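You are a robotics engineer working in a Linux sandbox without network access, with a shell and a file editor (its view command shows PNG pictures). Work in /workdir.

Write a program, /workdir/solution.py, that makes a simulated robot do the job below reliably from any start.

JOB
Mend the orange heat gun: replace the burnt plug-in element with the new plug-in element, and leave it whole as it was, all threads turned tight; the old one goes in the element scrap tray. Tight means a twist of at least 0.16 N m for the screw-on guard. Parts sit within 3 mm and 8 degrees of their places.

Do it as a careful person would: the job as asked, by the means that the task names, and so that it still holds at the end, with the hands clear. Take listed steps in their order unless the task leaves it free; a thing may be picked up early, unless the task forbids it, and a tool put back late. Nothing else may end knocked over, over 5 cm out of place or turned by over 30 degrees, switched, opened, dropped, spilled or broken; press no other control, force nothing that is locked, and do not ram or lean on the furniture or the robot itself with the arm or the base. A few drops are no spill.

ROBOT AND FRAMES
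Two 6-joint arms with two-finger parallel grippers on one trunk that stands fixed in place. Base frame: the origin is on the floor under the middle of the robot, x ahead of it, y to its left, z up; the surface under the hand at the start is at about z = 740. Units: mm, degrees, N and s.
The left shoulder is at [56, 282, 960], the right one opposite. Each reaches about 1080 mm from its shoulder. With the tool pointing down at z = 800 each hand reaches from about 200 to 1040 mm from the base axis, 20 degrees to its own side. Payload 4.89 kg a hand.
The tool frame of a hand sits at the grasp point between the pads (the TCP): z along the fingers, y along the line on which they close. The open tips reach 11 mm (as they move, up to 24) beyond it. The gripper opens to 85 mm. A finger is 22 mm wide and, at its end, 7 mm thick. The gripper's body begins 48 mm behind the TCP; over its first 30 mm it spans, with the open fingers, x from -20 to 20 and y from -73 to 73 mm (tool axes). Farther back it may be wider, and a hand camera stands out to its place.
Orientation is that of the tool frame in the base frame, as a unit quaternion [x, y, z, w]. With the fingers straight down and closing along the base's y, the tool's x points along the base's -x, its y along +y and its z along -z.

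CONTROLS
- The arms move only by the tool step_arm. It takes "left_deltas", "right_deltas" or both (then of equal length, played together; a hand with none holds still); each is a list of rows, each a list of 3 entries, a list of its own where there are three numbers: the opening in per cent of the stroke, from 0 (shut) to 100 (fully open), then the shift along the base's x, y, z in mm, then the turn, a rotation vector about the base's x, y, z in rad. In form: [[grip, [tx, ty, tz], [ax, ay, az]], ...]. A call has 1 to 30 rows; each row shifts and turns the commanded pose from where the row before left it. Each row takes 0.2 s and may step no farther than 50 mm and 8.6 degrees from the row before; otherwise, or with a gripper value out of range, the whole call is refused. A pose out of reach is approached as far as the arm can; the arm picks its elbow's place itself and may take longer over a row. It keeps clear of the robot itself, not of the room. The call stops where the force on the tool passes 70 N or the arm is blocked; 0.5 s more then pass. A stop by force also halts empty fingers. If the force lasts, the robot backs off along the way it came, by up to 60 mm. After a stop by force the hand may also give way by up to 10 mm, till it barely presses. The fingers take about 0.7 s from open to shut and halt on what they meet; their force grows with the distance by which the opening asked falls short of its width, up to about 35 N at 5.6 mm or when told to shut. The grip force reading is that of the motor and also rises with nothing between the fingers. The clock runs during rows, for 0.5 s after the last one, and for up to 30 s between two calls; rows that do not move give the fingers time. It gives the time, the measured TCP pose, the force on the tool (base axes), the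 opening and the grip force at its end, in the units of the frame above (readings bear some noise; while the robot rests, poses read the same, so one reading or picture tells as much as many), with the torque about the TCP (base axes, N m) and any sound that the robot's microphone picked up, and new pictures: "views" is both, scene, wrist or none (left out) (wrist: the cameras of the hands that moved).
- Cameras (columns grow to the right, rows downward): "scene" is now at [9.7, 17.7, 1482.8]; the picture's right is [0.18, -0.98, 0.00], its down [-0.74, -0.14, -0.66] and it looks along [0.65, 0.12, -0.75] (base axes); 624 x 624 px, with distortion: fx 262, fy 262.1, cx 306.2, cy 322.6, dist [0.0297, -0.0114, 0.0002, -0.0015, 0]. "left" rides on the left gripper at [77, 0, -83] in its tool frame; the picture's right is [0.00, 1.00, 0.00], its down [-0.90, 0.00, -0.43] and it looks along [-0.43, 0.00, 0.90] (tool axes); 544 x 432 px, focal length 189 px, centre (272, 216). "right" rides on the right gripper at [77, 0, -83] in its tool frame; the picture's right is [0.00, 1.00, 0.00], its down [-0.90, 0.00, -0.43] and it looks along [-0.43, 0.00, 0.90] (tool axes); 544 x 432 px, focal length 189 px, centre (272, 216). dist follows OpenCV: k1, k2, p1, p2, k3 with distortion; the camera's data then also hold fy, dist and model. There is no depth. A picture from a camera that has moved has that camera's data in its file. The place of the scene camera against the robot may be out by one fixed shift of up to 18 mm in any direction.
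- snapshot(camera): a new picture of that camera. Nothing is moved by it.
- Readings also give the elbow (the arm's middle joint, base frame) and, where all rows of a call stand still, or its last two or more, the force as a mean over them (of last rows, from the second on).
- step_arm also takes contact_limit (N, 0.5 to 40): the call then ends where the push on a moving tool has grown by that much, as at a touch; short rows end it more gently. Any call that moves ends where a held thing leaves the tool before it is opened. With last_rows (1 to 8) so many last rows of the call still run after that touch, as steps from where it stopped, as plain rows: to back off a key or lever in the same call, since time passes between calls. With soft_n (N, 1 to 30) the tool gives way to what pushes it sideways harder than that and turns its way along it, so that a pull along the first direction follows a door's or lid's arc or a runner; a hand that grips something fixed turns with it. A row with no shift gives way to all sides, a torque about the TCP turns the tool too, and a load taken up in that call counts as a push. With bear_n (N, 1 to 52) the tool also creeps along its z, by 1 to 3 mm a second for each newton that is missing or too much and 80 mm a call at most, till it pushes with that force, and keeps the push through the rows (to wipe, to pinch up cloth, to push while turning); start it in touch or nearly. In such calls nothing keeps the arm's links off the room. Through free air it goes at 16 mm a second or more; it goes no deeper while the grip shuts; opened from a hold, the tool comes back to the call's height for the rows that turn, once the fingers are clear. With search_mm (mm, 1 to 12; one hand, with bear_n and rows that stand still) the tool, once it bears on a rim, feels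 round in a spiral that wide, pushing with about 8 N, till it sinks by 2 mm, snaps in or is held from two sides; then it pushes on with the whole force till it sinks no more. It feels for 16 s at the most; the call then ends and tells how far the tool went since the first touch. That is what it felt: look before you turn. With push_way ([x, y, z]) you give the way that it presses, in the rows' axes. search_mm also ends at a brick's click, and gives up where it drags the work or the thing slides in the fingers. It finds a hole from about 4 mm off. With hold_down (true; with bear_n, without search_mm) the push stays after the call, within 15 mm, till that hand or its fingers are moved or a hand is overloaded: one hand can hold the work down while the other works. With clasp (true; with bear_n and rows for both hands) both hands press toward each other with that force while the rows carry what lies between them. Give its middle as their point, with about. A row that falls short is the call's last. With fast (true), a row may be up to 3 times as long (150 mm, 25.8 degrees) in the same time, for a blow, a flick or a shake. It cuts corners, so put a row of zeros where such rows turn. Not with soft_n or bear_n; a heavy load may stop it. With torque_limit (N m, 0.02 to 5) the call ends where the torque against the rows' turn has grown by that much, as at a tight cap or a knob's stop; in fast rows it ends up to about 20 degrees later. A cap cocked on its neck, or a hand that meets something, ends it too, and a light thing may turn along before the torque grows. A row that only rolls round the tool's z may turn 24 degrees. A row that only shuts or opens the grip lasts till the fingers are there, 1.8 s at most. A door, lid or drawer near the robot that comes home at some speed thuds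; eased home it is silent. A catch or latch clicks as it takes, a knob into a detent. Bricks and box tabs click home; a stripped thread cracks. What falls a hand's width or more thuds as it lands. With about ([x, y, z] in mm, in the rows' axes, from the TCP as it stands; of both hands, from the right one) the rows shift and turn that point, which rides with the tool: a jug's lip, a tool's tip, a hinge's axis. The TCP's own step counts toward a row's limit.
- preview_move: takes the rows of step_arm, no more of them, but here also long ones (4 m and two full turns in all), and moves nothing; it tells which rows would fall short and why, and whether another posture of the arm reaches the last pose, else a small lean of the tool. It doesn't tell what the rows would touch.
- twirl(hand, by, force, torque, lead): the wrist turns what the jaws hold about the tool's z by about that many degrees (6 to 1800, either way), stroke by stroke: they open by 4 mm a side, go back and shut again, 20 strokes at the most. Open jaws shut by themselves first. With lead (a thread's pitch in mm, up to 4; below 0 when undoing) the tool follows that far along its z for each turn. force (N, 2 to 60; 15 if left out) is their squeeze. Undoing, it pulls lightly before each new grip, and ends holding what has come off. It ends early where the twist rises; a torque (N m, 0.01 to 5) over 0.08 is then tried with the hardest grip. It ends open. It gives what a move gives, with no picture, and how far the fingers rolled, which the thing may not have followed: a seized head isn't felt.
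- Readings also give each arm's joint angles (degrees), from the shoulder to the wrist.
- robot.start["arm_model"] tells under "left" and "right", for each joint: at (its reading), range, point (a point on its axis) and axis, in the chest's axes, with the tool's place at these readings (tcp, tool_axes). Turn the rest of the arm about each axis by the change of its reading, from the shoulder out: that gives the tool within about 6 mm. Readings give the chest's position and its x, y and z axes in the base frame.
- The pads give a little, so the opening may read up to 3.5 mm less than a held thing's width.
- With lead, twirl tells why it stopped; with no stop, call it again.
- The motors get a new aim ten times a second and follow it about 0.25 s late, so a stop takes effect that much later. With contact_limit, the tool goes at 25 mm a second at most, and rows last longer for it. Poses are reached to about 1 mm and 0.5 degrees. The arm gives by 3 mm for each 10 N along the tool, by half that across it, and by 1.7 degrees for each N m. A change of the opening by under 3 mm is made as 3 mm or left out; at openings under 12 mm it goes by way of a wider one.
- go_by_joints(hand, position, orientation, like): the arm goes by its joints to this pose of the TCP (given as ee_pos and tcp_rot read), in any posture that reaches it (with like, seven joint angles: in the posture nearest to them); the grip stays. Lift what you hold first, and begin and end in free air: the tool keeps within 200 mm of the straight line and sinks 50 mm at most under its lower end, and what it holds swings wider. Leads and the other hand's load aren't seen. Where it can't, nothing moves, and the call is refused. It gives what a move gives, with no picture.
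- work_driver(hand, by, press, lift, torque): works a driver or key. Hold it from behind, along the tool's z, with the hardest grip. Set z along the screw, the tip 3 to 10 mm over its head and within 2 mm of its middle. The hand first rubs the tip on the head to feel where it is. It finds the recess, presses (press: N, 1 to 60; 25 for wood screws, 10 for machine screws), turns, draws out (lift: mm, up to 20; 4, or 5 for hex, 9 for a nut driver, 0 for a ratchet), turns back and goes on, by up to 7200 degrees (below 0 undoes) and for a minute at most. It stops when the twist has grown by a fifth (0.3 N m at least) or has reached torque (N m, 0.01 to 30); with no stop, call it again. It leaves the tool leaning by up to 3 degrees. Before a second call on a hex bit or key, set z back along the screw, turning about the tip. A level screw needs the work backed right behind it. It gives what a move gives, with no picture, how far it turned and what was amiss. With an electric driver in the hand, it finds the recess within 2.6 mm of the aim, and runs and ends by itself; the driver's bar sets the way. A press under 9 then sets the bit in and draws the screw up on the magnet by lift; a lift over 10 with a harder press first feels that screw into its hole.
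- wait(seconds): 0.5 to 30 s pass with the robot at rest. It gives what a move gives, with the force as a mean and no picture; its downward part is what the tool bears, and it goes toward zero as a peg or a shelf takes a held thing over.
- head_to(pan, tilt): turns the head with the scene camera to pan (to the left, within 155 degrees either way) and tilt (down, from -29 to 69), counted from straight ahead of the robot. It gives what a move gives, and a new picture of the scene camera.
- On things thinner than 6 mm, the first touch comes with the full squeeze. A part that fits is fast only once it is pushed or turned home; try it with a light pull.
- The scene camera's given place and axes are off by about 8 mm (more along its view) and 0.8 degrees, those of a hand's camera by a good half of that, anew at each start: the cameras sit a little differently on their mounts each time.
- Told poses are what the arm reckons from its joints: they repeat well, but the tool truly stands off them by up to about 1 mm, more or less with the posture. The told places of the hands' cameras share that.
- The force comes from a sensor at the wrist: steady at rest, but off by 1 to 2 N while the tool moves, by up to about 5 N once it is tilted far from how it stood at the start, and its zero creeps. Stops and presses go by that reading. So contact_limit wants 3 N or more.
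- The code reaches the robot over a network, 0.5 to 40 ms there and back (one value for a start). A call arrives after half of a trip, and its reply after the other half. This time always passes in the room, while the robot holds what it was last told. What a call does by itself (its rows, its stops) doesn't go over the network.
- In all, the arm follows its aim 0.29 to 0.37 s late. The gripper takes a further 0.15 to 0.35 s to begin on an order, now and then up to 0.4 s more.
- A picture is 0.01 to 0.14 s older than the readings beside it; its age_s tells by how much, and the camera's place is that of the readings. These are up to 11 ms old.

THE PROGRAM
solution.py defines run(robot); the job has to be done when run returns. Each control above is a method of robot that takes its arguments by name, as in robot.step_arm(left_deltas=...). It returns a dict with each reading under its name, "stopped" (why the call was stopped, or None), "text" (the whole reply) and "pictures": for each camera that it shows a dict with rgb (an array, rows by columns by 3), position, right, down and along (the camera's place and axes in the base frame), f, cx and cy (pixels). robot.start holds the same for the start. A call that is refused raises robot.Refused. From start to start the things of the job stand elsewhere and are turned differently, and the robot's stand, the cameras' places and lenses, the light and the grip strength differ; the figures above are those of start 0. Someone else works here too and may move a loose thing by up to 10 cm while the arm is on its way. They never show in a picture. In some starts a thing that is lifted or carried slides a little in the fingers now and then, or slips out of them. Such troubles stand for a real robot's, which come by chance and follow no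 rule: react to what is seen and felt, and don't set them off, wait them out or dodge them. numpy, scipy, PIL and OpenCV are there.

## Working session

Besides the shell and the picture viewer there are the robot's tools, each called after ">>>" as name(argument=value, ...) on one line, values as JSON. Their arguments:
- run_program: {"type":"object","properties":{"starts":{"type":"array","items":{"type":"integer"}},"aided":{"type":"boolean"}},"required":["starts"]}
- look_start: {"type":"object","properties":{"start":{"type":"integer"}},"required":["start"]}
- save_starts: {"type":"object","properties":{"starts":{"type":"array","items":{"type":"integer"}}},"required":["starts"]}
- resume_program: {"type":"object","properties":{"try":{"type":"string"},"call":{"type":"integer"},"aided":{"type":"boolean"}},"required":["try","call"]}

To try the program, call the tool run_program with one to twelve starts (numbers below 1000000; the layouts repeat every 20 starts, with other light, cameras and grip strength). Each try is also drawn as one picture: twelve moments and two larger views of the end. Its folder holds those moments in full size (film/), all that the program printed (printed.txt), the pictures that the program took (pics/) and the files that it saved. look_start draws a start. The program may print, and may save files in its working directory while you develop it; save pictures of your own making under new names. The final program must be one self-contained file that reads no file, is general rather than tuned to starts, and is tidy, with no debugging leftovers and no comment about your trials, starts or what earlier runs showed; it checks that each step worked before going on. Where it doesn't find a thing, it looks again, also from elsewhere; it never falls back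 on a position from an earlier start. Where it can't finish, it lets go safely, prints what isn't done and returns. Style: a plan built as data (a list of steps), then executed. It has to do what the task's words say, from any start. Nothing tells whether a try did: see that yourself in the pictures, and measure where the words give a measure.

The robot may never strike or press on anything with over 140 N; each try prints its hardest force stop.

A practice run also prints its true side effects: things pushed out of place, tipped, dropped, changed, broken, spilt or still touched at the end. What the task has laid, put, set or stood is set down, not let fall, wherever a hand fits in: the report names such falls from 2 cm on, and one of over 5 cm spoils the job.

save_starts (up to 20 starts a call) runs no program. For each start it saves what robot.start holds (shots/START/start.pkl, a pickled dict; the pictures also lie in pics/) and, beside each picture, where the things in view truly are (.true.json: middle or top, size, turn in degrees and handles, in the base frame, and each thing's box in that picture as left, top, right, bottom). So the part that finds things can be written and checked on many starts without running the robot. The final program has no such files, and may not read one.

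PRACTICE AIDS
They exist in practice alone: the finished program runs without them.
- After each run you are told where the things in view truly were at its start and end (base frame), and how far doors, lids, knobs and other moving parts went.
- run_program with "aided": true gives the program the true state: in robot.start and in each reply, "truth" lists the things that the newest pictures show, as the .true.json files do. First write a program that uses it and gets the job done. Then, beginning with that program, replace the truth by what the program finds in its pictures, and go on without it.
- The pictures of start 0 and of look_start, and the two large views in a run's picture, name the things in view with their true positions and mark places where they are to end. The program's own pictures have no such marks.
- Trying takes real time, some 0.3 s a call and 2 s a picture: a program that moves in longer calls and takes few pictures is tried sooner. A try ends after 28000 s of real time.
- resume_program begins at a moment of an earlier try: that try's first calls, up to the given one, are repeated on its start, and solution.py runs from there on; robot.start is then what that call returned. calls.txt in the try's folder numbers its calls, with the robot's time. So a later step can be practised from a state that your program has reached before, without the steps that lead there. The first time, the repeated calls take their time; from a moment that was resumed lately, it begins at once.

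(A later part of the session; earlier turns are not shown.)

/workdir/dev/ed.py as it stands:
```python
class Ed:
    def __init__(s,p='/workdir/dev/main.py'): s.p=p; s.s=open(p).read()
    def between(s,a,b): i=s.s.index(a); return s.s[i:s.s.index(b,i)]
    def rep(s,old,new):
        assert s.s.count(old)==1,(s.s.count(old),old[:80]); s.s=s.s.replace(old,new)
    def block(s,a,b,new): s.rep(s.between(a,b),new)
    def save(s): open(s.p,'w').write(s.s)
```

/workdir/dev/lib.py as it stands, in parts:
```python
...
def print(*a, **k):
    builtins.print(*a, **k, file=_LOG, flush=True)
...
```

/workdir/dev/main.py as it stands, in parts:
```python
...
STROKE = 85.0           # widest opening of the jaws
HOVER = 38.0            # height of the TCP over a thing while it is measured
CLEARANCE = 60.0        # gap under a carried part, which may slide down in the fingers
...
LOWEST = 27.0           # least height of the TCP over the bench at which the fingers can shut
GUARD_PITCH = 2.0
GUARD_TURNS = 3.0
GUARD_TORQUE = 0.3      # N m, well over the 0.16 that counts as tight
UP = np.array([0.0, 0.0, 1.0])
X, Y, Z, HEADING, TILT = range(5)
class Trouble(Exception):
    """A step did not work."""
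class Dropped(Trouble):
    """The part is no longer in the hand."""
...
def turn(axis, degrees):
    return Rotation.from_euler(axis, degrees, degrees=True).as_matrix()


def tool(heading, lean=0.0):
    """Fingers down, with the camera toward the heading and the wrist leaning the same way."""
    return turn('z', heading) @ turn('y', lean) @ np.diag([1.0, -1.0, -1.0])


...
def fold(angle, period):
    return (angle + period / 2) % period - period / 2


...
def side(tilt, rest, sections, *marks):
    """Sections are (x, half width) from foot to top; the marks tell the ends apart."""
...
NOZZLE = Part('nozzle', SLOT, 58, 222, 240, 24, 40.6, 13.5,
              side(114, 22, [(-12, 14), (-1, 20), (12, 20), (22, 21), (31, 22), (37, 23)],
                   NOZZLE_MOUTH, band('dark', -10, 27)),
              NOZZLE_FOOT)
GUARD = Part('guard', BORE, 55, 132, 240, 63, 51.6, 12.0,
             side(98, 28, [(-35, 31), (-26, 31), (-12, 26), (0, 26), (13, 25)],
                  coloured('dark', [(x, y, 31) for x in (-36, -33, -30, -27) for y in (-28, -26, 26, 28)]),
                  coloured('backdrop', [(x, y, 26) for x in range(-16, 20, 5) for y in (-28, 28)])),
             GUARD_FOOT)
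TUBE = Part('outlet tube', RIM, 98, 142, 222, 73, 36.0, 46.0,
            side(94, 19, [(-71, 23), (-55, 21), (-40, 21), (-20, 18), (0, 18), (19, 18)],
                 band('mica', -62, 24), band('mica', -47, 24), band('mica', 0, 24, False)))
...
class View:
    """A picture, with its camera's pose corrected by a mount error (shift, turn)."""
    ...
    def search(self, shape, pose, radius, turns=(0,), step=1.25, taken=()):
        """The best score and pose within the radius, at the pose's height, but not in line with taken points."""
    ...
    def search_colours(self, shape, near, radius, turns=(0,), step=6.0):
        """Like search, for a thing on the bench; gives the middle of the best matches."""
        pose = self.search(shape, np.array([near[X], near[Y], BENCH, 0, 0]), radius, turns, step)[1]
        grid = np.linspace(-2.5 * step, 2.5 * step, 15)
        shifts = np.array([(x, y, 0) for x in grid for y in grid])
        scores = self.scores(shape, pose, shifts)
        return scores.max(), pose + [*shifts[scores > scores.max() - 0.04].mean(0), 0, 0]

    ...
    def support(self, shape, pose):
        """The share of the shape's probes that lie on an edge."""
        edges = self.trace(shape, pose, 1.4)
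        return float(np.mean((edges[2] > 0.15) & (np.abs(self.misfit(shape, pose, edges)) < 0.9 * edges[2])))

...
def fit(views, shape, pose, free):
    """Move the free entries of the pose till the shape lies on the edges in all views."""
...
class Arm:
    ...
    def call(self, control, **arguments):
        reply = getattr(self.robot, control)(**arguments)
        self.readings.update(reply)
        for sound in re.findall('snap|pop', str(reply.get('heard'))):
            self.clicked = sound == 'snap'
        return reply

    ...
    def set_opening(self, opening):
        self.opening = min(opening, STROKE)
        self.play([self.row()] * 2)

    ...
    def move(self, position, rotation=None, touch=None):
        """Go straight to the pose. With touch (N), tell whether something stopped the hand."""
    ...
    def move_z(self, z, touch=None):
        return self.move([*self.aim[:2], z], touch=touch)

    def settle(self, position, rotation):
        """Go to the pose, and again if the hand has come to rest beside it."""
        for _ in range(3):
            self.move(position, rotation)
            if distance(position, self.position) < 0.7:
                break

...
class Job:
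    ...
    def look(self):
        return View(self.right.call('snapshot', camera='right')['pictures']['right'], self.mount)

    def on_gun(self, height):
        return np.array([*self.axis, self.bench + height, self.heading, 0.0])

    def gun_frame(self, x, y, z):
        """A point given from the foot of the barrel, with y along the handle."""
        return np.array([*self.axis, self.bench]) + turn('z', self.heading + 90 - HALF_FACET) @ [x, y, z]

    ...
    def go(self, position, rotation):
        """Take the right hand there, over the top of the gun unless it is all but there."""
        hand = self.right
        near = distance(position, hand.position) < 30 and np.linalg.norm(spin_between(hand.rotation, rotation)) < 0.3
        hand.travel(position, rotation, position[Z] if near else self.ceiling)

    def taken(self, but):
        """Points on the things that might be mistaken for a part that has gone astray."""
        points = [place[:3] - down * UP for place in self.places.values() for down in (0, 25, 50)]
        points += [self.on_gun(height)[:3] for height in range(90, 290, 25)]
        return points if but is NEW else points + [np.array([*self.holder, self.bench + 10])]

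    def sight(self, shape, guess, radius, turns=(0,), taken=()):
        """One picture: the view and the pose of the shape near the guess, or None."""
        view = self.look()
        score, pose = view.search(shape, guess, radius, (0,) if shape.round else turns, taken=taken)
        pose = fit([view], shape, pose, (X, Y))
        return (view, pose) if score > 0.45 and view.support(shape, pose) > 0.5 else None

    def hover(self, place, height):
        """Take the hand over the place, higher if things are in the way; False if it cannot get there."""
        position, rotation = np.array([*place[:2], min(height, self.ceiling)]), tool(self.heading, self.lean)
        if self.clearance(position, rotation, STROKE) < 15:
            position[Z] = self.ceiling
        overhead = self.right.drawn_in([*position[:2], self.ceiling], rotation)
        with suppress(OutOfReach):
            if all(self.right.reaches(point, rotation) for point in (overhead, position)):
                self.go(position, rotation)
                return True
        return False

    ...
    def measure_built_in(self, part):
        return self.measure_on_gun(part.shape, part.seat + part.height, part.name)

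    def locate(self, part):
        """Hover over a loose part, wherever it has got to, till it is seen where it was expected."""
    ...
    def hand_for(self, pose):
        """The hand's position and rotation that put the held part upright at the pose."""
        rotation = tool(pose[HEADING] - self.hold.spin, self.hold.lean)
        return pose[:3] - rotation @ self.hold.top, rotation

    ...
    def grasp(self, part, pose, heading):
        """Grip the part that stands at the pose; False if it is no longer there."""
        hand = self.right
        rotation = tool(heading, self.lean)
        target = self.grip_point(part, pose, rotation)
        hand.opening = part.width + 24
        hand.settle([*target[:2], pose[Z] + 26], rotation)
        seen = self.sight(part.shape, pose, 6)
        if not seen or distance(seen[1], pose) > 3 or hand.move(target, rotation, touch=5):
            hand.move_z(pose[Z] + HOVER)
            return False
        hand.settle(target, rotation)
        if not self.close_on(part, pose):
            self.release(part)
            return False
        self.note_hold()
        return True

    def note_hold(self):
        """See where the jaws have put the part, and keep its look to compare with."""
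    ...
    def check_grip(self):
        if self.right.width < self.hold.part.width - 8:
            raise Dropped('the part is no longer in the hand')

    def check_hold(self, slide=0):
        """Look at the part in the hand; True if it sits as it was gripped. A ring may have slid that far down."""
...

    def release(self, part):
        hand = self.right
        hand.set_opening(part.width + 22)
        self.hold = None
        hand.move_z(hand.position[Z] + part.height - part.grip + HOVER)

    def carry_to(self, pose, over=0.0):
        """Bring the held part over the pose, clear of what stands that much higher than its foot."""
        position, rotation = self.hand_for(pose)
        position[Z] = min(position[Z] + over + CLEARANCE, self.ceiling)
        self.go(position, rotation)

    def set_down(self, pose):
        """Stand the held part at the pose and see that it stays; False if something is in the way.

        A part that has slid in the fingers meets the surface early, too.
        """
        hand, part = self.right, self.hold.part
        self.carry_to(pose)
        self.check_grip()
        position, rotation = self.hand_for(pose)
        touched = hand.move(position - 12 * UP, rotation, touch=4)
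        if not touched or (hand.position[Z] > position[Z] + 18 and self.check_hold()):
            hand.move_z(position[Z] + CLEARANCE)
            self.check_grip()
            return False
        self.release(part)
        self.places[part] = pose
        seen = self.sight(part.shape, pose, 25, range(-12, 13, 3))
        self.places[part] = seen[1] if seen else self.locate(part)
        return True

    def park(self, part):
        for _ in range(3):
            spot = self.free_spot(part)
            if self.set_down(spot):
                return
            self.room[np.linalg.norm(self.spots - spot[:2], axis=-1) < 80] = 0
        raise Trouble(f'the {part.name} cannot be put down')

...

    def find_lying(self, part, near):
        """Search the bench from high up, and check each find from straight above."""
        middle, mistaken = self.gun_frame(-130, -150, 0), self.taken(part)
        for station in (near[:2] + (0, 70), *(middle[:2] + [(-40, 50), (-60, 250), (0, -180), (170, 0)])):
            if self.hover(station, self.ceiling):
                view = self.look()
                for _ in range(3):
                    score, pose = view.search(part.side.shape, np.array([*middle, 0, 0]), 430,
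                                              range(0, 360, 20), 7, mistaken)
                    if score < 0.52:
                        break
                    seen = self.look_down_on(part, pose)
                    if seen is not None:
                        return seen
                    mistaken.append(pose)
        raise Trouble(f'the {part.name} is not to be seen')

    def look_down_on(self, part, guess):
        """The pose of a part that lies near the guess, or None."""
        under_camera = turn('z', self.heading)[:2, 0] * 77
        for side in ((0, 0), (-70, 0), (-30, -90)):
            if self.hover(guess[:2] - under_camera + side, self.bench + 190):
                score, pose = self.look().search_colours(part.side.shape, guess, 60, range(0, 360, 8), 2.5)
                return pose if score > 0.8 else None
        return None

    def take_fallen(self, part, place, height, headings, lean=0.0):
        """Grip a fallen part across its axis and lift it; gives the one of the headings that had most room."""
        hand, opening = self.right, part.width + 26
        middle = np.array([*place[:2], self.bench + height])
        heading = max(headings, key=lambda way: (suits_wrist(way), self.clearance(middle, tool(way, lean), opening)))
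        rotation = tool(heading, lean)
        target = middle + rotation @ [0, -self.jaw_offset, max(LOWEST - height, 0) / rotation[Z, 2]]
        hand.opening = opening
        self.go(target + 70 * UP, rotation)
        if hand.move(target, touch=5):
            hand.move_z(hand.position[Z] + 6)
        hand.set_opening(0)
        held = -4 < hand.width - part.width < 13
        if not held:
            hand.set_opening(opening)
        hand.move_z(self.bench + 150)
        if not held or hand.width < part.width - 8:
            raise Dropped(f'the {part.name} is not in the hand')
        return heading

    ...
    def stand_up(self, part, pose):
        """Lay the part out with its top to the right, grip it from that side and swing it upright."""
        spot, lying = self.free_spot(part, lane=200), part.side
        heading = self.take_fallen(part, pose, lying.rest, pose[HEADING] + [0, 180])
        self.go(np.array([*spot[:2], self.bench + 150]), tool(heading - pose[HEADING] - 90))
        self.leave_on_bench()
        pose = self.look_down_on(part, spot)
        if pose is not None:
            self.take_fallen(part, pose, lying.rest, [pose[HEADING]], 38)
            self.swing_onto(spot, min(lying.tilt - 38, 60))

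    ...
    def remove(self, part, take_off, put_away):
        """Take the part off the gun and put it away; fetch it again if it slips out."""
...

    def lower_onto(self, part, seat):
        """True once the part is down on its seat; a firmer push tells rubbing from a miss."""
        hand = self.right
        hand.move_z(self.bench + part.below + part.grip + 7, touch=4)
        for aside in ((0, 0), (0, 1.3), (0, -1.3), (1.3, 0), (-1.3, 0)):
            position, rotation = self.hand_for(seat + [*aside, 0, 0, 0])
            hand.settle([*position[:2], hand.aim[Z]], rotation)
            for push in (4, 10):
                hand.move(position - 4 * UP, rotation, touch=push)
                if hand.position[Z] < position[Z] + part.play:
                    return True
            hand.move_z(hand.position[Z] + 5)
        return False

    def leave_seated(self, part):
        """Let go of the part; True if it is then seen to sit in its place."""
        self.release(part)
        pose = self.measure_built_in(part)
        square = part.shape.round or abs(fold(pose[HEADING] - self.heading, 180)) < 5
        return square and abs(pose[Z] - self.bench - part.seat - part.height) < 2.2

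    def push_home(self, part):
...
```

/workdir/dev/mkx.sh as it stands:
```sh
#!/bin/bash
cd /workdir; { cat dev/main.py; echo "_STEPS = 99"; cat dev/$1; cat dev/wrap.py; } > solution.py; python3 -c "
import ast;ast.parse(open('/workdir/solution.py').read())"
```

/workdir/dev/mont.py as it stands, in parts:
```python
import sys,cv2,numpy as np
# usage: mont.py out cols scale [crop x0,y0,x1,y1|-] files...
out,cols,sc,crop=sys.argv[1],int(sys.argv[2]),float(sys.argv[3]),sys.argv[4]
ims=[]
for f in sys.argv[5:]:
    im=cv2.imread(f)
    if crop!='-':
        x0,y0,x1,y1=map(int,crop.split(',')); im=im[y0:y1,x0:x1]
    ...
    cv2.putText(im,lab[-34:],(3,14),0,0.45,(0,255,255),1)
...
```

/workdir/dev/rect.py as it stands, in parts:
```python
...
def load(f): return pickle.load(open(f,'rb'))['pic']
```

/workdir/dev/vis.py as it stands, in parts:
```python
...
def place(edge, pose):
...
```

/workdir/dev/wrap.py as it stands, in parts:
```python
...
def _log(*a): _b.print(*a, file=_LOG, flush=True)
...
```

```bash
cd /workdir; cat runs/047_start83/pics/297_right.json; cat > dev/t21.py <<'E'
import sys,json,cv2,numpy as np
sys.path.insert(0,'/workdir/dev'); import main as M
np.set_printoptions(suppress=True,precision=2,linewidth=200)
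def view(run,n,mount):
    d=json.load(open(f'{run}/pics/{n:03d}_right.json')); d['rgb']=cv2.imread(f'{run}/pics/{n:03d}_right.png')[:,:,::-1].copy()
    return M.View(d,np.array(mount))
if __name__=='__main__':
    mt=[1.87,6.39,-0.39,0.15,-0.25,-0.28]; run='runs/047_start83'
    for n,sh,g in ((290,M.RIM,(601,169,981.6)),(293,M.RIM,(601,169,981.6)),(297,M.RIM,(601,169,981.6)),(299,M.RIM,(601,169,981.6)),(306,M.BORE,(365,-42,796.6)),(310,M.BORE,(365,-42,796.6)),(315,M.BORE,(365,-42,796.6)),(321,M.BORE,(601,169,1077))):
        v=view(run,n,mt); s,p=v.search(sh,np.array([*g,-82.7,0]),12); p=M.fit([v],sh,p,(0,1)); q=M.fit([v],sh,p,(0,1,2,4))
        print(n,v.picture['position'],p,round(v.support(sh,p),2),q,round(v.support(sh,q),2))
E
python3 dev/t21.py
```

```text
{"position": [609.7, 89.9, 1102.6], "right": [-0.9922, -0.1241, 0.0015], "down": [-0.1109, 0.8925, 0.4373], "along": [-0.0555, 0.4337, -0.8993], "f": 188.8, "cx": 272.0, "cy": 216.0, "age_s": 0.042}290 [610.5, 91.0, 1102.9] [600.35 168.08 981.6  -82.7    0.  ] 1.0 [600.35 168.15 981.49 -82.7    0.52] 1.0
293 [591.0, 243.9, 1102.6] [600.49 167.83 981.6  -82.7    0.  ] 1.0 [600.6  167.19 980.43 -82.7    0.9 ] 1.0
297 [609.7, 89.9, 1102.6] [600.51 168.05 981.6  -82.7    0.  ] 0.97 [600.52 168.01 981.62 -82.7    0.44] 0.97
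299 [590.9, 242.9, 1103.2] [600.53 167.76 981.6  -82.7    0.  ] 1.0 [600.67 167.05 980.34 -82.7    0.3 ] 1.0
306 [375.0, -119.9, 917.8] [364.82 -41.61 796.6  -82.7    0.  ] 1.0 [364.83 -41.56 796.54 -82.7   -0.25] 1.0
310 [375.3, -119.7, 906.3] [364.89 -41.37 796.6  -82.7    0.  ] 1.0 [364.9  -41.44 796.68 -82.7    0.16] 1.0
315 [375.5, -118.8, 887.7] [365.34 -41.54 796.6  -82.7    0.  ] 1.0 [365.28 -41.21 796.13 -82.7    0.55] 1.0
321 [612.1, 90.3, 1169.4] [ 601.04  168.31 1077.    -82.7     0.  ] 0.7 [ 601.07  168.11 1077.1   -82.7     0.75] 0.72
```

```bash
cd /workdir; cat > dev/t22.py <<'E'
from t21 import *
import glob,re
mt=[1.87,6.39,-0.39,0.15,-0.25,-0.28]; run='runs/047_start83'
for n,sh,g in ((251,M.CAP,(601,169,963.6)),(253,M.CAP,(601,169,963.6)),(258,M.CAP,(601,169,963.6)),(260,M.CAP,(601,169,963.6)),(267,M.RIM,(424,-175,839.6)),(270,M.RIM,(424,-175,839.6)),(275,M.RIM,(424,-175,839.6)),(281,M.RIM,(601,169,1110.5))):
    v=view(run,n,mt); s,p=v.search(sh,np.array([*g,-82.7,0]),12); p=M.fit([v],sh,p,(0,1)); q=M.fit([v],sh,p,(0,1,2,4))
    print(n,v.picture['position'],p,round(v.support(sh,p),2),q,round(v.support(sh,q),2))
D=[]
for f in sorted(glob.glob('runs/04[1-6]_*/log.txt')+glob.glob('runs/03[5-9]_*/log.txt')):
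    s=open(f).read()
    if '===== screw the guard' not in s: continue
    a,b=s.split('===== screw the guard')
    c=re.findall(r'< measure_on_gun cap -> \[(.*?)\]',a); r=re.findall(r'< measure_on_gun rim -> \[(.*?)\]',b)
    if not r: continue
    d=np.array(r[0].split(),float)[:2]-np.array(c[-1].split(),float)[:2]; D.append(d)
    if np.hypot(*d)>0.8 or '43_start65' in f: print(f,d)
print(np.mean(D,0),np.std(D,0),len(D))
E
cd dev; sed -i "s#^from t21#import os; os.chdir('/workdir')\nfrom t21#" t22.py; python3 t22.py
```

```text
251 [609.6, 91.5, 1085.2] [600.22 168.4  963.6  -82.7    0.  ] 0.98 [600.34 167.77 965.13 -82.7   -1.65] 0.98
253 [589.8, 243.3, 1084.9] [600.42 168.48 963.6  -82.7    0.  ] 1.0 [600.4  168.6  964.34 -82.7   -2.65] 1.0
258 [609.6, 91.1, 1084.7] [600.31 168.25 963.6  -82.7    0.  ] 1.0 [600.3  168.31 963.18 -82.7    1.35] 1.0
260 [590.7, 243.7, 1084.8] [600.58 168.54 963.6  -82.7    0.  ] 1.0 [600.46 168.89 964.74 -82.7   -2.42] 0.98
267 [433.6, -252.5, 961.1] [ 424.42 -175.33  839.6   -82.7     0.  ] 1.0 [ 424.37 -174.73  838.48  -82.7     0.88] 1.0
270 [434.2, -253.0, 948.9] [ 424.46 -175.48  839.6   -82.7     0.  ] 1.0 [ 424.35 -174.48  837.93  -82.7     1.76] 1.0
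275 [434.8, -252.7, 898.2] [ 425.21 -175.51  839.6   -82.7     0.  ] 0.98 [ 425.11 -174.79  839.    -82.7     0.36] 0.95
281 [611.7, 90.7, 1169.7] [ 601.82  167.78 1110.5   -82.7     0.  ] 0.93 [ 601.78  168.25 1110.02  -82.7     0.68] 0.92
runs/036_start41/log.txt [ 0.61 -0.58]
runs/042_start56/log.txt [-0.86  0.14]
runs/043_start65/log.txt [0.35 0.2 ]
[ 0.07 -0.1 ] [0.34 0.29] 55
```

```bash
cd /workdir; s=82; cat runs/047_start$s/printed.txt | cut -c1-200; python3 - <<'E'
import json,glob
L=[l.split() for l in open('runs/047_start82/calls.txt')]
print(len(L))
p=0
out=[]
for n,t,_,c in L:
    out.append(f"{n}:{c[:4]}{float(t)-p:.1f}" + (f"[{t}]" if c=='snapshot' else '')); p=float(t)
print(' '.join(o for o in out[48:] if 'prev' not in o))
for f in sorted(glob.glob('runs/047_start82/pics/*_right.json'))[12:]:
    d=json.load(open(f)); print(f[-14:-11], d.get('position'),end='; ')
E
ls runs/047_start82/film
```

```text
The nozzle has slipped out of the fingers.
Looking for the nozzle on the bench.
Could not pull the nozzle off: the nozzle is not to be seen.
Not done: pull the nozzle off; unscrew the guard; lift the tube and its sleeve off; pull the burnt element out and scrap it; plug the new element in; put the tube and its sleeve back; screw the guard 
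567
49:step2.5 50:step1.7 51:snap0.0[60.5] 52:step3.0 53:step1.0 54:step2.3 55:snap0.0[66.8] 56:wait1.0 57:step0.8 58:step1.0 59:step1.1 60:step1.0 61:step1.0 62:step1.0 63:step1.0 64:step1.0 65:step1.2 66:step0.8 68:step1.4 70:step2.3 71:step3.0 72:step1.9 77:step1.4 79:step1.0 80:snap0.0[88.7] 85:step1.9 87:step1.4 88:step1.8 89:snap0.0[103.2] 94:step1.8 96:step1.4 97:step1.8 98:snap0.0[118.3] 103:step1.8 105:step1.8 106:step1.8 107:snap0.0[136.3] 112:step1.9 114:step1.8 115:step1.8 116:snap0.0[151.2] 121:step1.9 123:step1.6 124:step1.8 125:snap0.0[168.2] 130:step1.8 132:step1.4 133:step1.8 134:snap0.0[173.7] 139:step1.8 141:step1.5 142:step1.8 143:snap0.0[179.2] 148:step1.8 150:step1.9 151:step1.8 152:snap0.0[185.1] 157:step1.8 159:step1.8 160:step1.8 161:snap0.0[191.0] 166:step1.8 168:step1.6 169:snap0.0[194.9] 174:step1.1 175:step1.8 176:snap0.0[198.2] 178:step1.8 180:step2.8 181:step2.4 182:step3.4 183:step1.9 184:step1.6 186:step2.0 188:step1.8 189:step1.4 190:step2.0 191:step5.9 192:step1.8 193:step1.7 198:step2.0 200:step2.6 201:step1.4 202:step1.8 203:snap0.1[236.8] 205:step1.8 207:step1.9 208:step2.4 209:step3.4 210:step2.2 211:step1.6 212:step1.8 217:step2.0 219:step1.8 220:step1.8 221:step1.8 222:snap0.0[259.4] 227:step1.8 229:step1.4 230:step1.9 231:snap0.0[272.1] 236:step1.8 238:step1.4 239:step1.8 240:snap0.0[284.9] 245:step1.9 247:step1.8 248:step1.8 249:snap0.0[298.0] 254:step1.8 256:step1.8 257:step1.9 258:snap0.0[311.6] 263:step1.8 265:step1.6 266:step1.8 267:snap0.0[324.1] 272:step1.9 274:step1.4 275:step1.8 276:snap0.0[329.6] 281:step1.9 283:step1.4 284:step1.8 285:snap0.0[335.1] 290:step1.9 292:step1.8 293:step1.8 294:snap0.0[341.0] 299:step1.8 301:step1.8 302:step1.9 303:snap0.0[346.9] 308:step1.9 310:step1.6 311:snap0.0[350.8] 336:step2.0 337:step1.8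 338:snap0.0[355.1] 348:step1.9 350:step3.8 351:snap0.0[361.4] 356:step1.1 357:snap0.0[363.0] 362:step2.4 363:snap0.0[365.6] 419:step2.8 420:step1.8 421:snap0.0[371.6] 426:step1.8 428:step3.6 429:snap0.0[377.2] 461:step2.8 462:step1.8 463:snap0.1[382.9] 468:step1.8 470:step3.5 471:snap0.0[388.7] 498:step3.3 499:step1.8 500:snap0.0[394.7] 505:step1.8 507:step3.4 508:snap0.0[400.4] 531:step3.0 532:step1.8 533:snap0.0[405.7] 561:step1.4 563:step1.8 565:step2.6 566:step1.6 567:step1.8
055 [608.2, 45.6, 1141.2]; 057 [588.1, 198.1, 1141.4]; 061 [606.6, 45.3, 1130.1]; 066 [605.5, 45.8, 1070.0]; 095 [417.7, -94.9, 1011.7]; 105 [358.4, -145.2, 1011.2]; 115 [357.3, -44.5, 1011.3]; 125 [417.2, -184.3, 1011.3]; 135 [308.2, -94.9, 1011.8]; 145 [418.0, -94.1, 1010.8]; 155 [357.3, -144.2, 1011.6]; 164 [358.4, -44.8, 1011.4]; 174 [416.9, -185.1, 1010.9]; 184 [308.2, -94.8, 1010.6]; 192 [417.5, -24.8, 1166.3]; 199 [395.5, 0.8, 1012.7]; 229 [382.4, 81.8, 1012.8]; 250 [392.6, 0.3, 1011.4]; 260 [333.0, -49.7, 1011.0]; 270 [331.8, 49.7, 1011.3]; 279 [392.0, -90.0, 1011.5]; 289 [282.4, 0.3, 1011.4]; 299 [392.5, -0.3, 1011.6]; 308 [332.5, -49.8, 1011.2]; 317 [332.9, 50.1, 1011.3]; 327 [393.1, -90.2, 1011.7]; 336 [282.5, 0.1, 1011.2]; 344 [392.4, 70.3, 1167.8]; 371 [197.7, 23.2, 1013.3]; 385 [646.0, 118.1, 1166.3]; 391 [633.1, 91.9, 1167.3]; 397 [434.6, -53.7, 1167.9]; 455 [156.3, -258.6, 1013.6]; 463 [414.4, 144.9, 1167.1]; 498 [150.9, -55.7, 1013.5]; 506 [475.3, -283.2, 1167.3]; 535 [235.0, 35.9, 1013.9]; 543 [646.1, -103.4, 1167.4]; 569 [372.8, 121.5, 1013.8]; 00_0s.png
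01_17s.png
02_42s.png
03_59s.png
04_75s.png
05_113s.png
06_163s.png
07_203s.png
08_241s.png
09_283s.png
10_361s.png
11_416s.png
```

View /workdir/runs/047_start82/film.png

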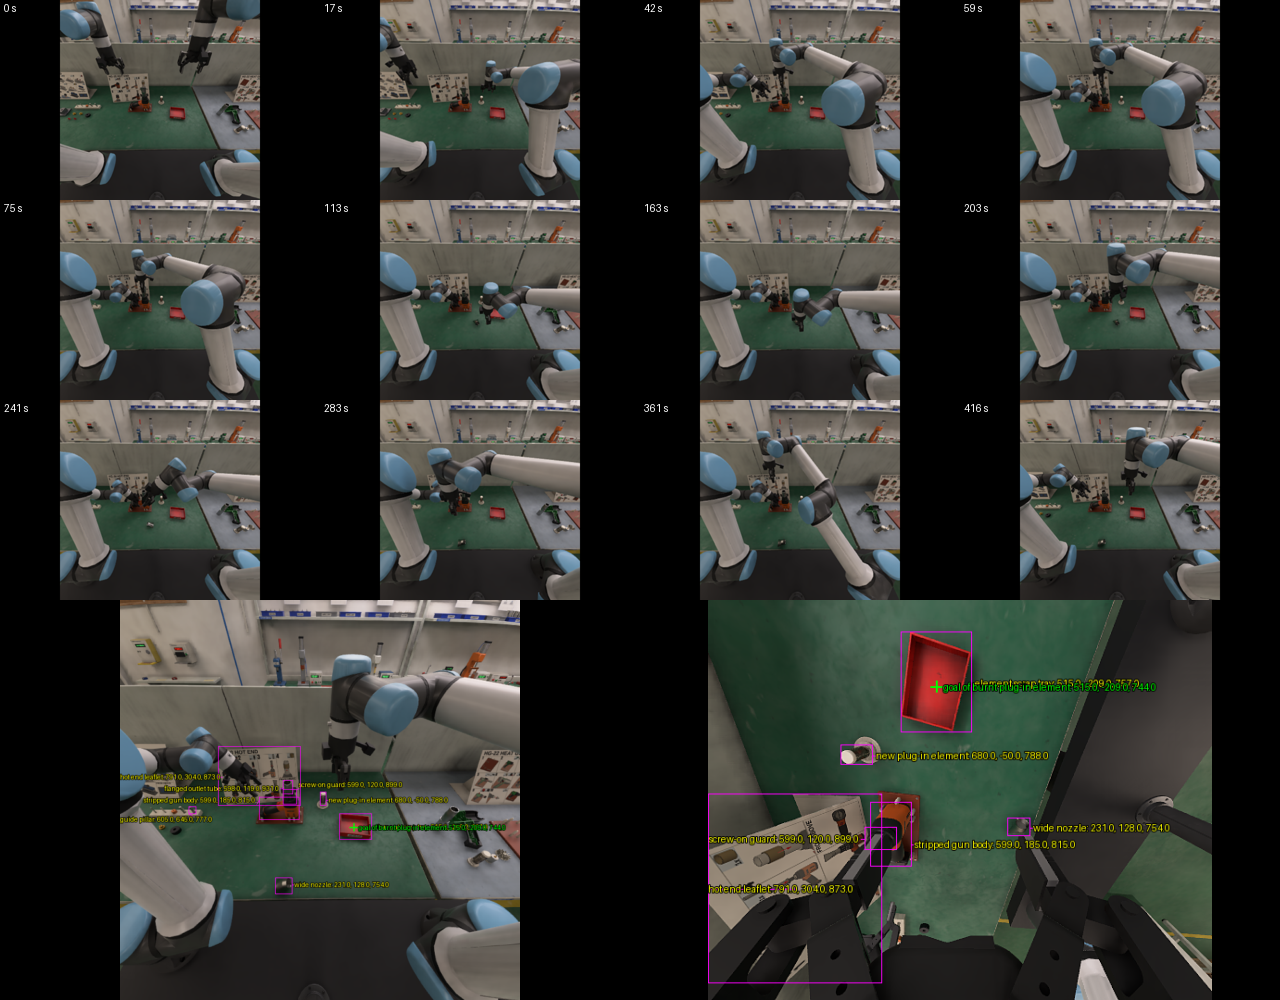

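```bash
cd /workdir; R=runs/047_start82/pics; python3 dev/mont.py pics/f82.png 3 1 - $R/199_right.png $R/229_right.png $R/250_right.png $R/344_right.png $R/371_right.png $R/463_right.png $R/498_right.png $R/535_right.png $R/569_right.png;  python3 dev/mont.py pics/f82b.png 3 2.2 200,150,450,450 runs/047_start82/film/07_203s.png runs/047_start82/film/08_241s.png runs/047_start82/film/09_283s.png
```

```text
(no output)
```

View /workdir/pics/f82.png

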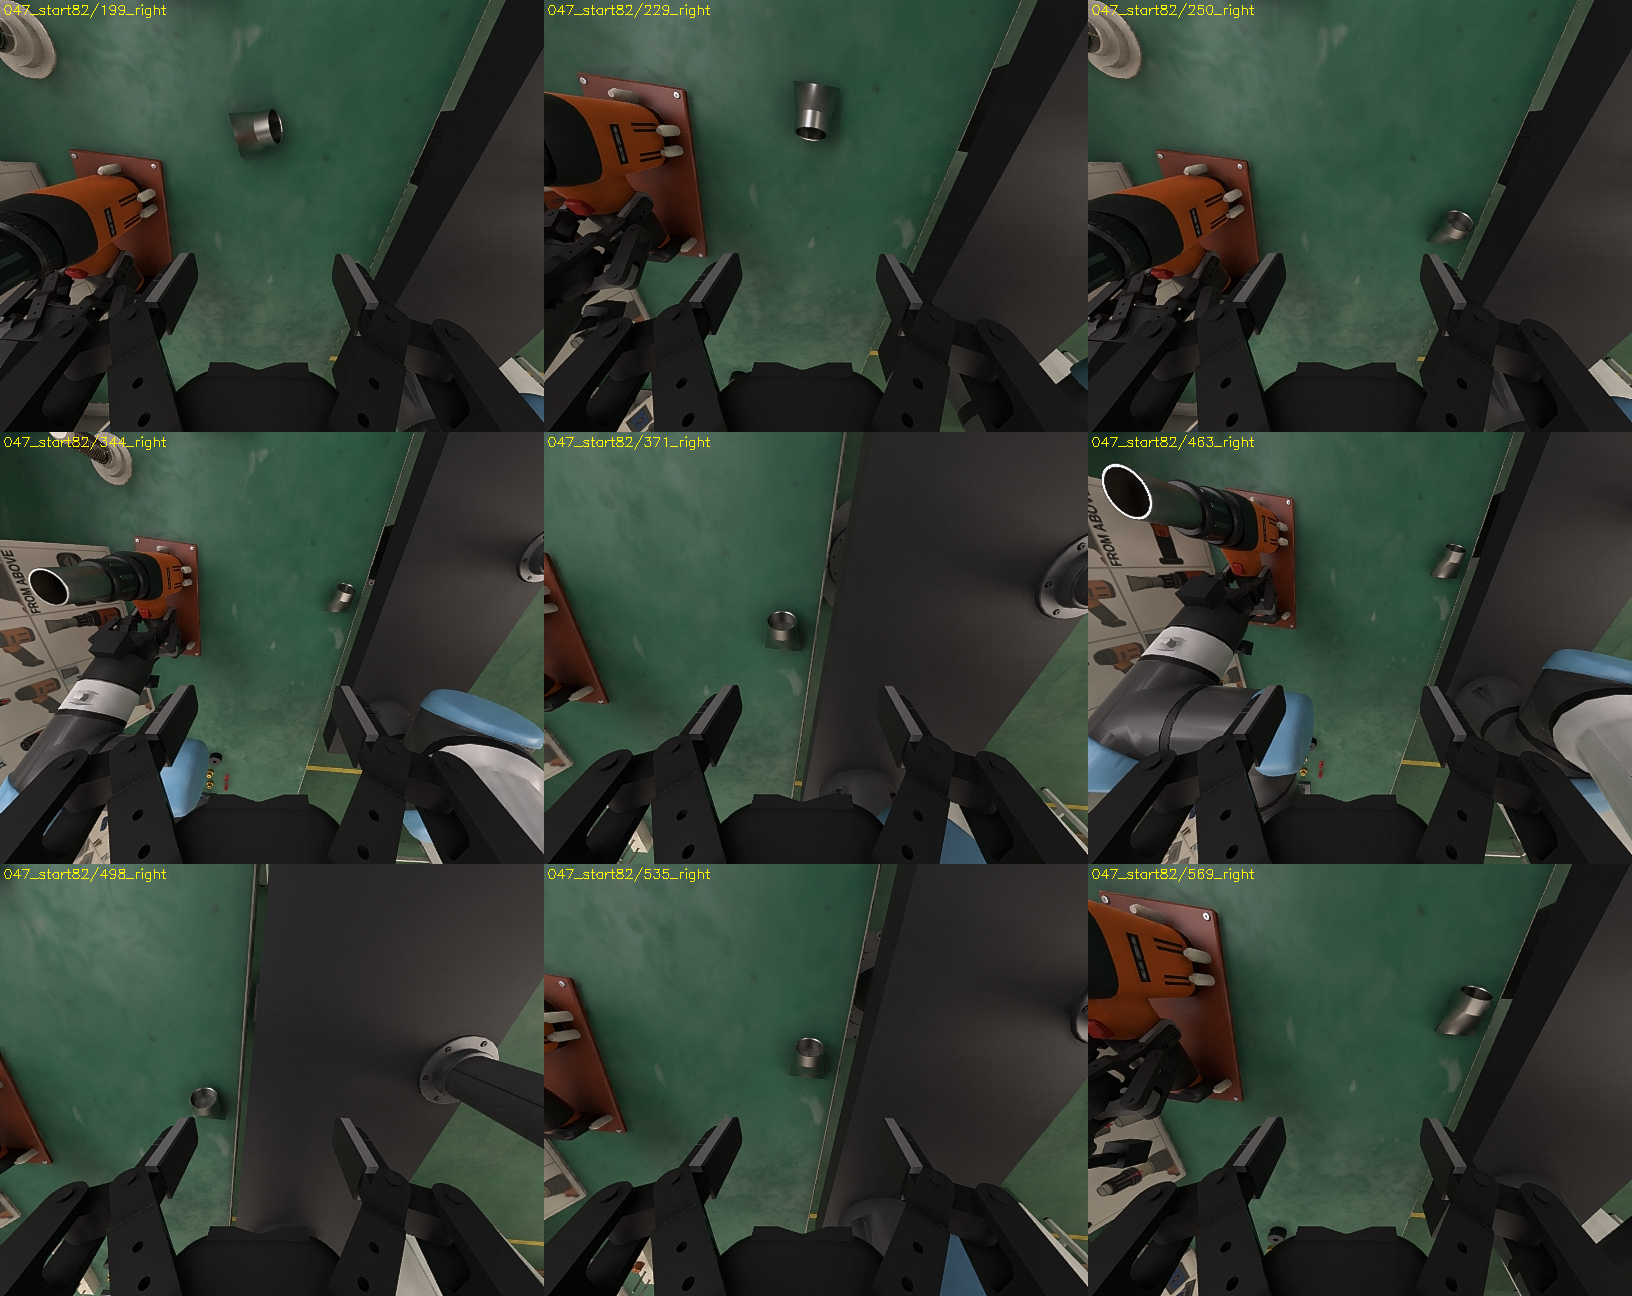

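View /workdir/pics/f82b.png

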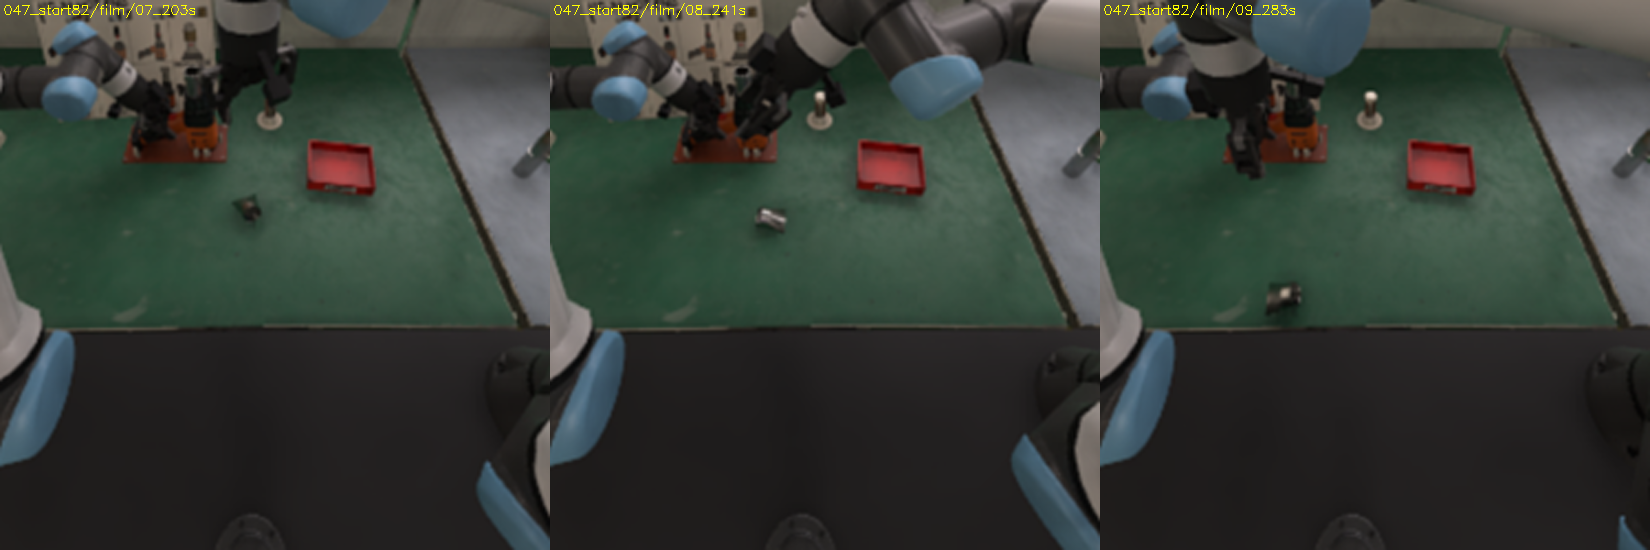

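```bash
cd /workdir; cat > /tmp/p.py <<'E'
import sys; sys.path.insert(0,'/workdir/dev')
from ed import Ed
e=Ed()
# A: lower till touch
e.block("    def set_down(self, pose):","    def park(self, part):",'''    def set_down(self, pose):
        """Stand the held part at the pose and see that it stays; False if something is in the way.

        A part that has slid in the fingers meets the surface early or late.
        """
        hand, part = self.right, self.hold.part
        self.carry_to(pose)
        self.check_grip()
        position, rotation = self.hand_for(pose)
        hand.move([*position[:2], self.bench + 10], rotation, touch=4)
        if hand.position[Z] > position[Z] + 18 and self.check_hold():
            hand.move_z(position[Z] + CLEARANCE)
            return False
        self.release(part, pose)
        self.places[part] = pose
        seen = self.sight(part.shape, pose, 25, range(-12, 13, 3))
        self.places[part] = seen[1] if seen else self.locate(part)
        return True

''')
e.block("    def release(self, part):","    def carry_to(",'''    def release(self, part, pose):
        """Open the jaws and rise clear of the part, which is to stand at the pose."""
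        hand = self.right
        hand.set_opening(part.width + 22)
        self.hold = None
        hand.move_z(max(pose[Z], hand.position[Z] + part.height - part.grip) + HOVER)

''')
e.rep('''            self.release(part)
            return False
        self.note_hold()''','''            self.release(part, pose)
            return False
        self.note_hold()''')
e.rep('''        self.release(part)
        pose = self.measure_built_in(part)''','''        self.release(part, self.on_gun(part.seat + part.height))
        pose = self.measure_built_in(part)''')
# B: hop and retry
e.block("    def lower_onto(self, part, seat):","    def leave_seated(",'''    def lower_onto(self, part, seat):
        """True once the part is down on its seat. Where it catches, it is raised and tried a little aside.

        A push fit may rub, and gets a firmer push. The guard would be cocked by that. If it binds
        far down on the tube, lifting it would take the tube along, so it is left to be turned free.
        """
        hand = self.right
        entry = self.bench + part.below + part.grip + 7
        hand.move_z(entry, touch=4)
        for index, aside in enumerate(((0, 0), (0, 2), (-2, 0), (0, -2), (2, 0), (0, 0))):
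            position, rotation = self.hand_for(seat + [*aside, 0, 0, 0])
            if index:
                hand.move_z(hand.position[Z] + 14)
            hand.settle([*position[:2], hand.aim[Z]], rotation)
            for push in (4,) if part in (GUARD, TUBE) else (4, 10):
                hand.move(position - 4 * UP, rotation, touch=push)
                if hand.position[Z] < position[Z] + part.play:
                    return True
        return part is GUARD and hand.position[Z] < position[Z] + 42

''')
e.rep('''        entry = self.bench + part.below + part.grip + 7
        hand.move_z(entry, touch=4)''','''        hand.move_z(self.bench + part.below + part.grip + 7, touch=4)''')
# C: look down from other headings
e.rep('''    def hover(self, place, height):
        """Take the hand over the place, higher if things are in the way; False if it cannot get there."""
        position, rotation = np.array([*place[:2], min(height, self.ceiling)]), tool(self.heading, self.lean)
''','''    def hover(self, place, height, spin=0.0):
        """Take the hand over the place, higher if things are in the way; False if it cannot get there."""
        position, rotation = np.array([*place[:2], min(height, self.ceiling)]), tool(self.heading + spin, self.lean)
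''')
e.block("    def find_lying(self, part, near):","    def take_fallen(",'''    def find_lying(self, part, near):
        """Search the bench from high up, and check each find from straight above.

        A part that lies against something or at the bench's edge makes only a fair match.
        """
        middle, mistaken, finds = self.gun_frame(-130, -150, 0), self.taken(part), [(0.62, None)]
        for station in (near[:2] + (0, 70), *(middle[:2] + [(-40, 50), (-60, 250), (0, -180), (170, 0)])):
            if self.hover(station, self.ceiling):
                view = self.look()
                for _ in range(3):
                    score, pose = view.search(part.side.shape, np.array([*middle, 0, 0]), 430,
                                              range(0, 360, 20), 7, mistaken)
                    if score < 0.52:
                        break
                    finds.append(self.look_down_on(part, pose))
                    if finds[-1][0] > GOOD_MATCH:
                        return finds[-1][1]
                    mistaken.append(pose)
        pose = max(finds, key=lambda find: find[0])[1]
        if pose is None:
            raise Trouble(f'the {part.name} is not to be seen')
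        return pose

    def look_down_on(self, part, guess):
        """The score and pose of a part that lies near the guess, with the camera straight above it."""
        for spin in (0, -90, -180):
            under_camera = turn('z', self.heading + spin)[:2, 0] * 77
            if self.hover(guess[:2] - under_camera, self.bench + 190, spin):
                return self.look().search_colours(part.side.shape, guess, 60, range(0, 360, 8), 2.5)
        return -1.0, guess

''')
e.rep('''        pose = self.look_down_on(part, spot)
        if pose is not None:
''','''        score, pose = self.look_down_on(part, spot)
        if score > GOOD_MATCH:
''')
e.rep('''GUARD_PITCH = 2.0
''','''GOOD_MATCH = 0.8        # score at which a lying part is taken for found
GUARD_PITCH = 2.0
''')
e.save()
E
python3 /tmp/p.py; cat > dev/t23.py <<'E'
import os; os.chdir('/workdir')
from t21 import *
run='runs/047_start82'
for n,g in ((199,(395,0)),(229,(382,82)),(371,(231,128)),(455,(156,-258)),(498,(150,-55)),(535,(231,128)),(569,(372,121)),(569,(231,128))):
    v=view(run,n,np.zeros(6)); print(n,v.picture['position'],v.search_colours(M.NOZZLE.side.shape,g,60,range(0,360,8),2.5))
E
cd dev; python3 t23.py
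```

```text
199 [395.5, 0.8, 1012.7] (np.float32(0.9114336), array([398.96,   5.47, 740.  ,  24.  ,   0.  ]))
229 [382.4, 81.8, 1012.8] (np.float32(0.9917658), array([386.51,  82.31, 740.  , 272.  ,   0.  ]))
371 [197.7, 23.2, 1013.3] (np.float32(0.67809844), array([233.23, 132.02, 740.  , 272.  ,   0.  ]))
455 [156.3, -258.6, 1013.6] (np.float32(0.43982244), array([ 169.35, -204.65,  740.  ,   88.  ,    0.  ]))
498 [150.9, -55.7, 1013.5] (np.float32(0.40660286), array([167.95, -52.17, 740.  ,  88.  ,   0.  ]))
535 [235.0, 35.9, 1013.9] (np.float32(0.6413597), array([232.7 , 131.75, 740.  , 272.  ,   0.  ]))
569 [372.8, 121.5, 1013.8] (np.float32(-0.04287726), array([349.58,  96.08, 740.  ,  56.  ,   0.  ]))
569 [372.8, 121.5, 1013.8] (np.float32(0.87249255), array([233.32, 115.68, 740.  ,  80.  ,   0.  ]))
```

```bash
cd /workdir; cat > /tmp/p.py <<'E'
import sys; sys.path.insert(0,'/workdir/dev')
from ed import Ed
e=Ed()
e.rep('''        if score > GOOD_MATCH:
            self.take_fallen''','''        if score > GOOD_MATCH and abs(fold(pose[HEADING] + 90, 360)) < 60:
            self.take_fallen''')
e.save()
E
python3 /tmp/p.py; cat dev/x_fall.py; cat dev/x_drop.py; cat dev/x_slide.py
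```

```text
# throwaway: let each part fall back onto the gun, to practise the recovery
_rng = np.random.default_rng(); _off = {BURNT}; _on = {NOZZLE, GUARD, TUBE, NEW}; _find_tray = Job.find_tray; _lower = Job.lower_onto
def _fall(job, z):
    hand, part = job.right, job.hold.part
    hand.move_z(z); hand.set_opening(part.width + 4); hand.call('wait', seconds=1)
    _log('TEST FALL', part.name, round(z), _truth(part.name))
    raise Dropped('test')
def _drop(job, *a):
    if job.hold and job.hold.part in _off:
        _off.remove(job.hold.part); _fall(job, _rng.uniform(job.right.position[2], job.ceiling))
    return _find_tray(job, *a)
def _drop2(job, part, seat):
    if part in _on:
        _on.remove(part); _fall(job, job.right.position[2])
    return _lower(job, part, seat)
Job.find_tray = _drop; Job.lower_onto = _drop2

# throwaway: let each named part fall once, to practise the recovery
_rng = np.random.default_rng(); _todo = {NOZZLE, GUARD, TUBE, BURNT, NEW}; _set_down = Job.set_down; _lower = Job.lower_onto
def _fall(job, pose):
    hand, part = job.right, job.hold.part
    _todo.remove(part)
    job.go(np.array([pose[0], pose[1] - 40, job.bench + 60 + part.grip]), tool(job.heading + _rng.uniform(-50, 10), 50))
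    hand.set_opening(STROKE); hand.call('wait', seconds=2)
    hand.move_z(hand.aim[2] + 60); hand.move(hand.aim, tool(job.heading))
    raise Dropped('test')
def _drop(job, pose):
    part = job.hold.part
    return _fall(job, job.free_spot(part, 100)) if part in _todo else _set_down(job, pose)
def _drop2(job, part, seat):
    return _fall(job, job.free_spot(part, 100)) if part in _todo else _lower(job, part, seat)
Job.set_down = _drop; Job.lower_onto = _drop2

# throwaway: hold the tube at the fingertips, and prop it on the tray's wall, to practise the recovery
_park = Job.park; _grasp = Job.grasp; _todo = {TUBE}
def _g(job, part, pose, heading):
    ok = _grasp(job, part, pose, heading); hand = job.right
    if ok and part in (TUBE, GUARD):
        hand.set_opening(part.width + 8); hand.move_z(hand.aim[2] + (35 if part is TUBE else 4)); hand.set_opening(0)
    return ok
def _prop(job, part):
    _park(job, part)
    if part not in _todo or job.lean: return
    _todo.remove(part); hand = job.right
    pose = job.places.pop(part); spot = job.tray[:3] + [0, 84, 0]
    job.take_fallen(part, pose, 75, [-90])
    job.go(np.array([*spot[:2], job.bench + 190]), tool(90)); job.swing_onto(spot, 60)
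    job.places[part] = job.retrieve(part, spot)
Job.grasp = _g
PLAN = [tuple(_prop if x is _park else x for x in s) for s in PLAN]
```

```bash
cd /workdir; cat > dev/x_edge.py <<'E'

# throwaway: leave the nozzle lying near the front edge, and aim the guard badly, to practise the recovery
_rng = np.random.default_rng(); _todo = {NOZZLE}; _set_down = Job.set_down; _lower = Job.lower_onto; _bad = [3]
def _drop(job, pose):
    hand, part = job.right, job.hold.part
    if part not in _todo: return _set_down(job, pose)
    _todo.remove(part)
    job.go(np.array([250, 100, job.bench + 150]), tool(-90)); hand.move([245, 120, job.bench + 70], tool(-90, 55))
    hand.set_opening(STROKE); hand.call('wait', seconds=2)
    hand.move([330, 20, job.bench + 200]); hand.move(hand.aim, tool(job.heading))
    raise Dropped('test')
def _aim(job, part, seat):
    if part is GUARD:
        a = np.radians(_rng.uniform(-130, -20)); off = 2.4 * np.array([np.cos(a), np.sin(a), 0, 0, 0]); _log('TEST AIM', off)
        seat = seat + off
    return _lower(job, part, seat)
Job.set_down = _drop; Job.lower_onto = _aim
E
dev/mkx.sh x_edge.py
```

```text
(no output)
```

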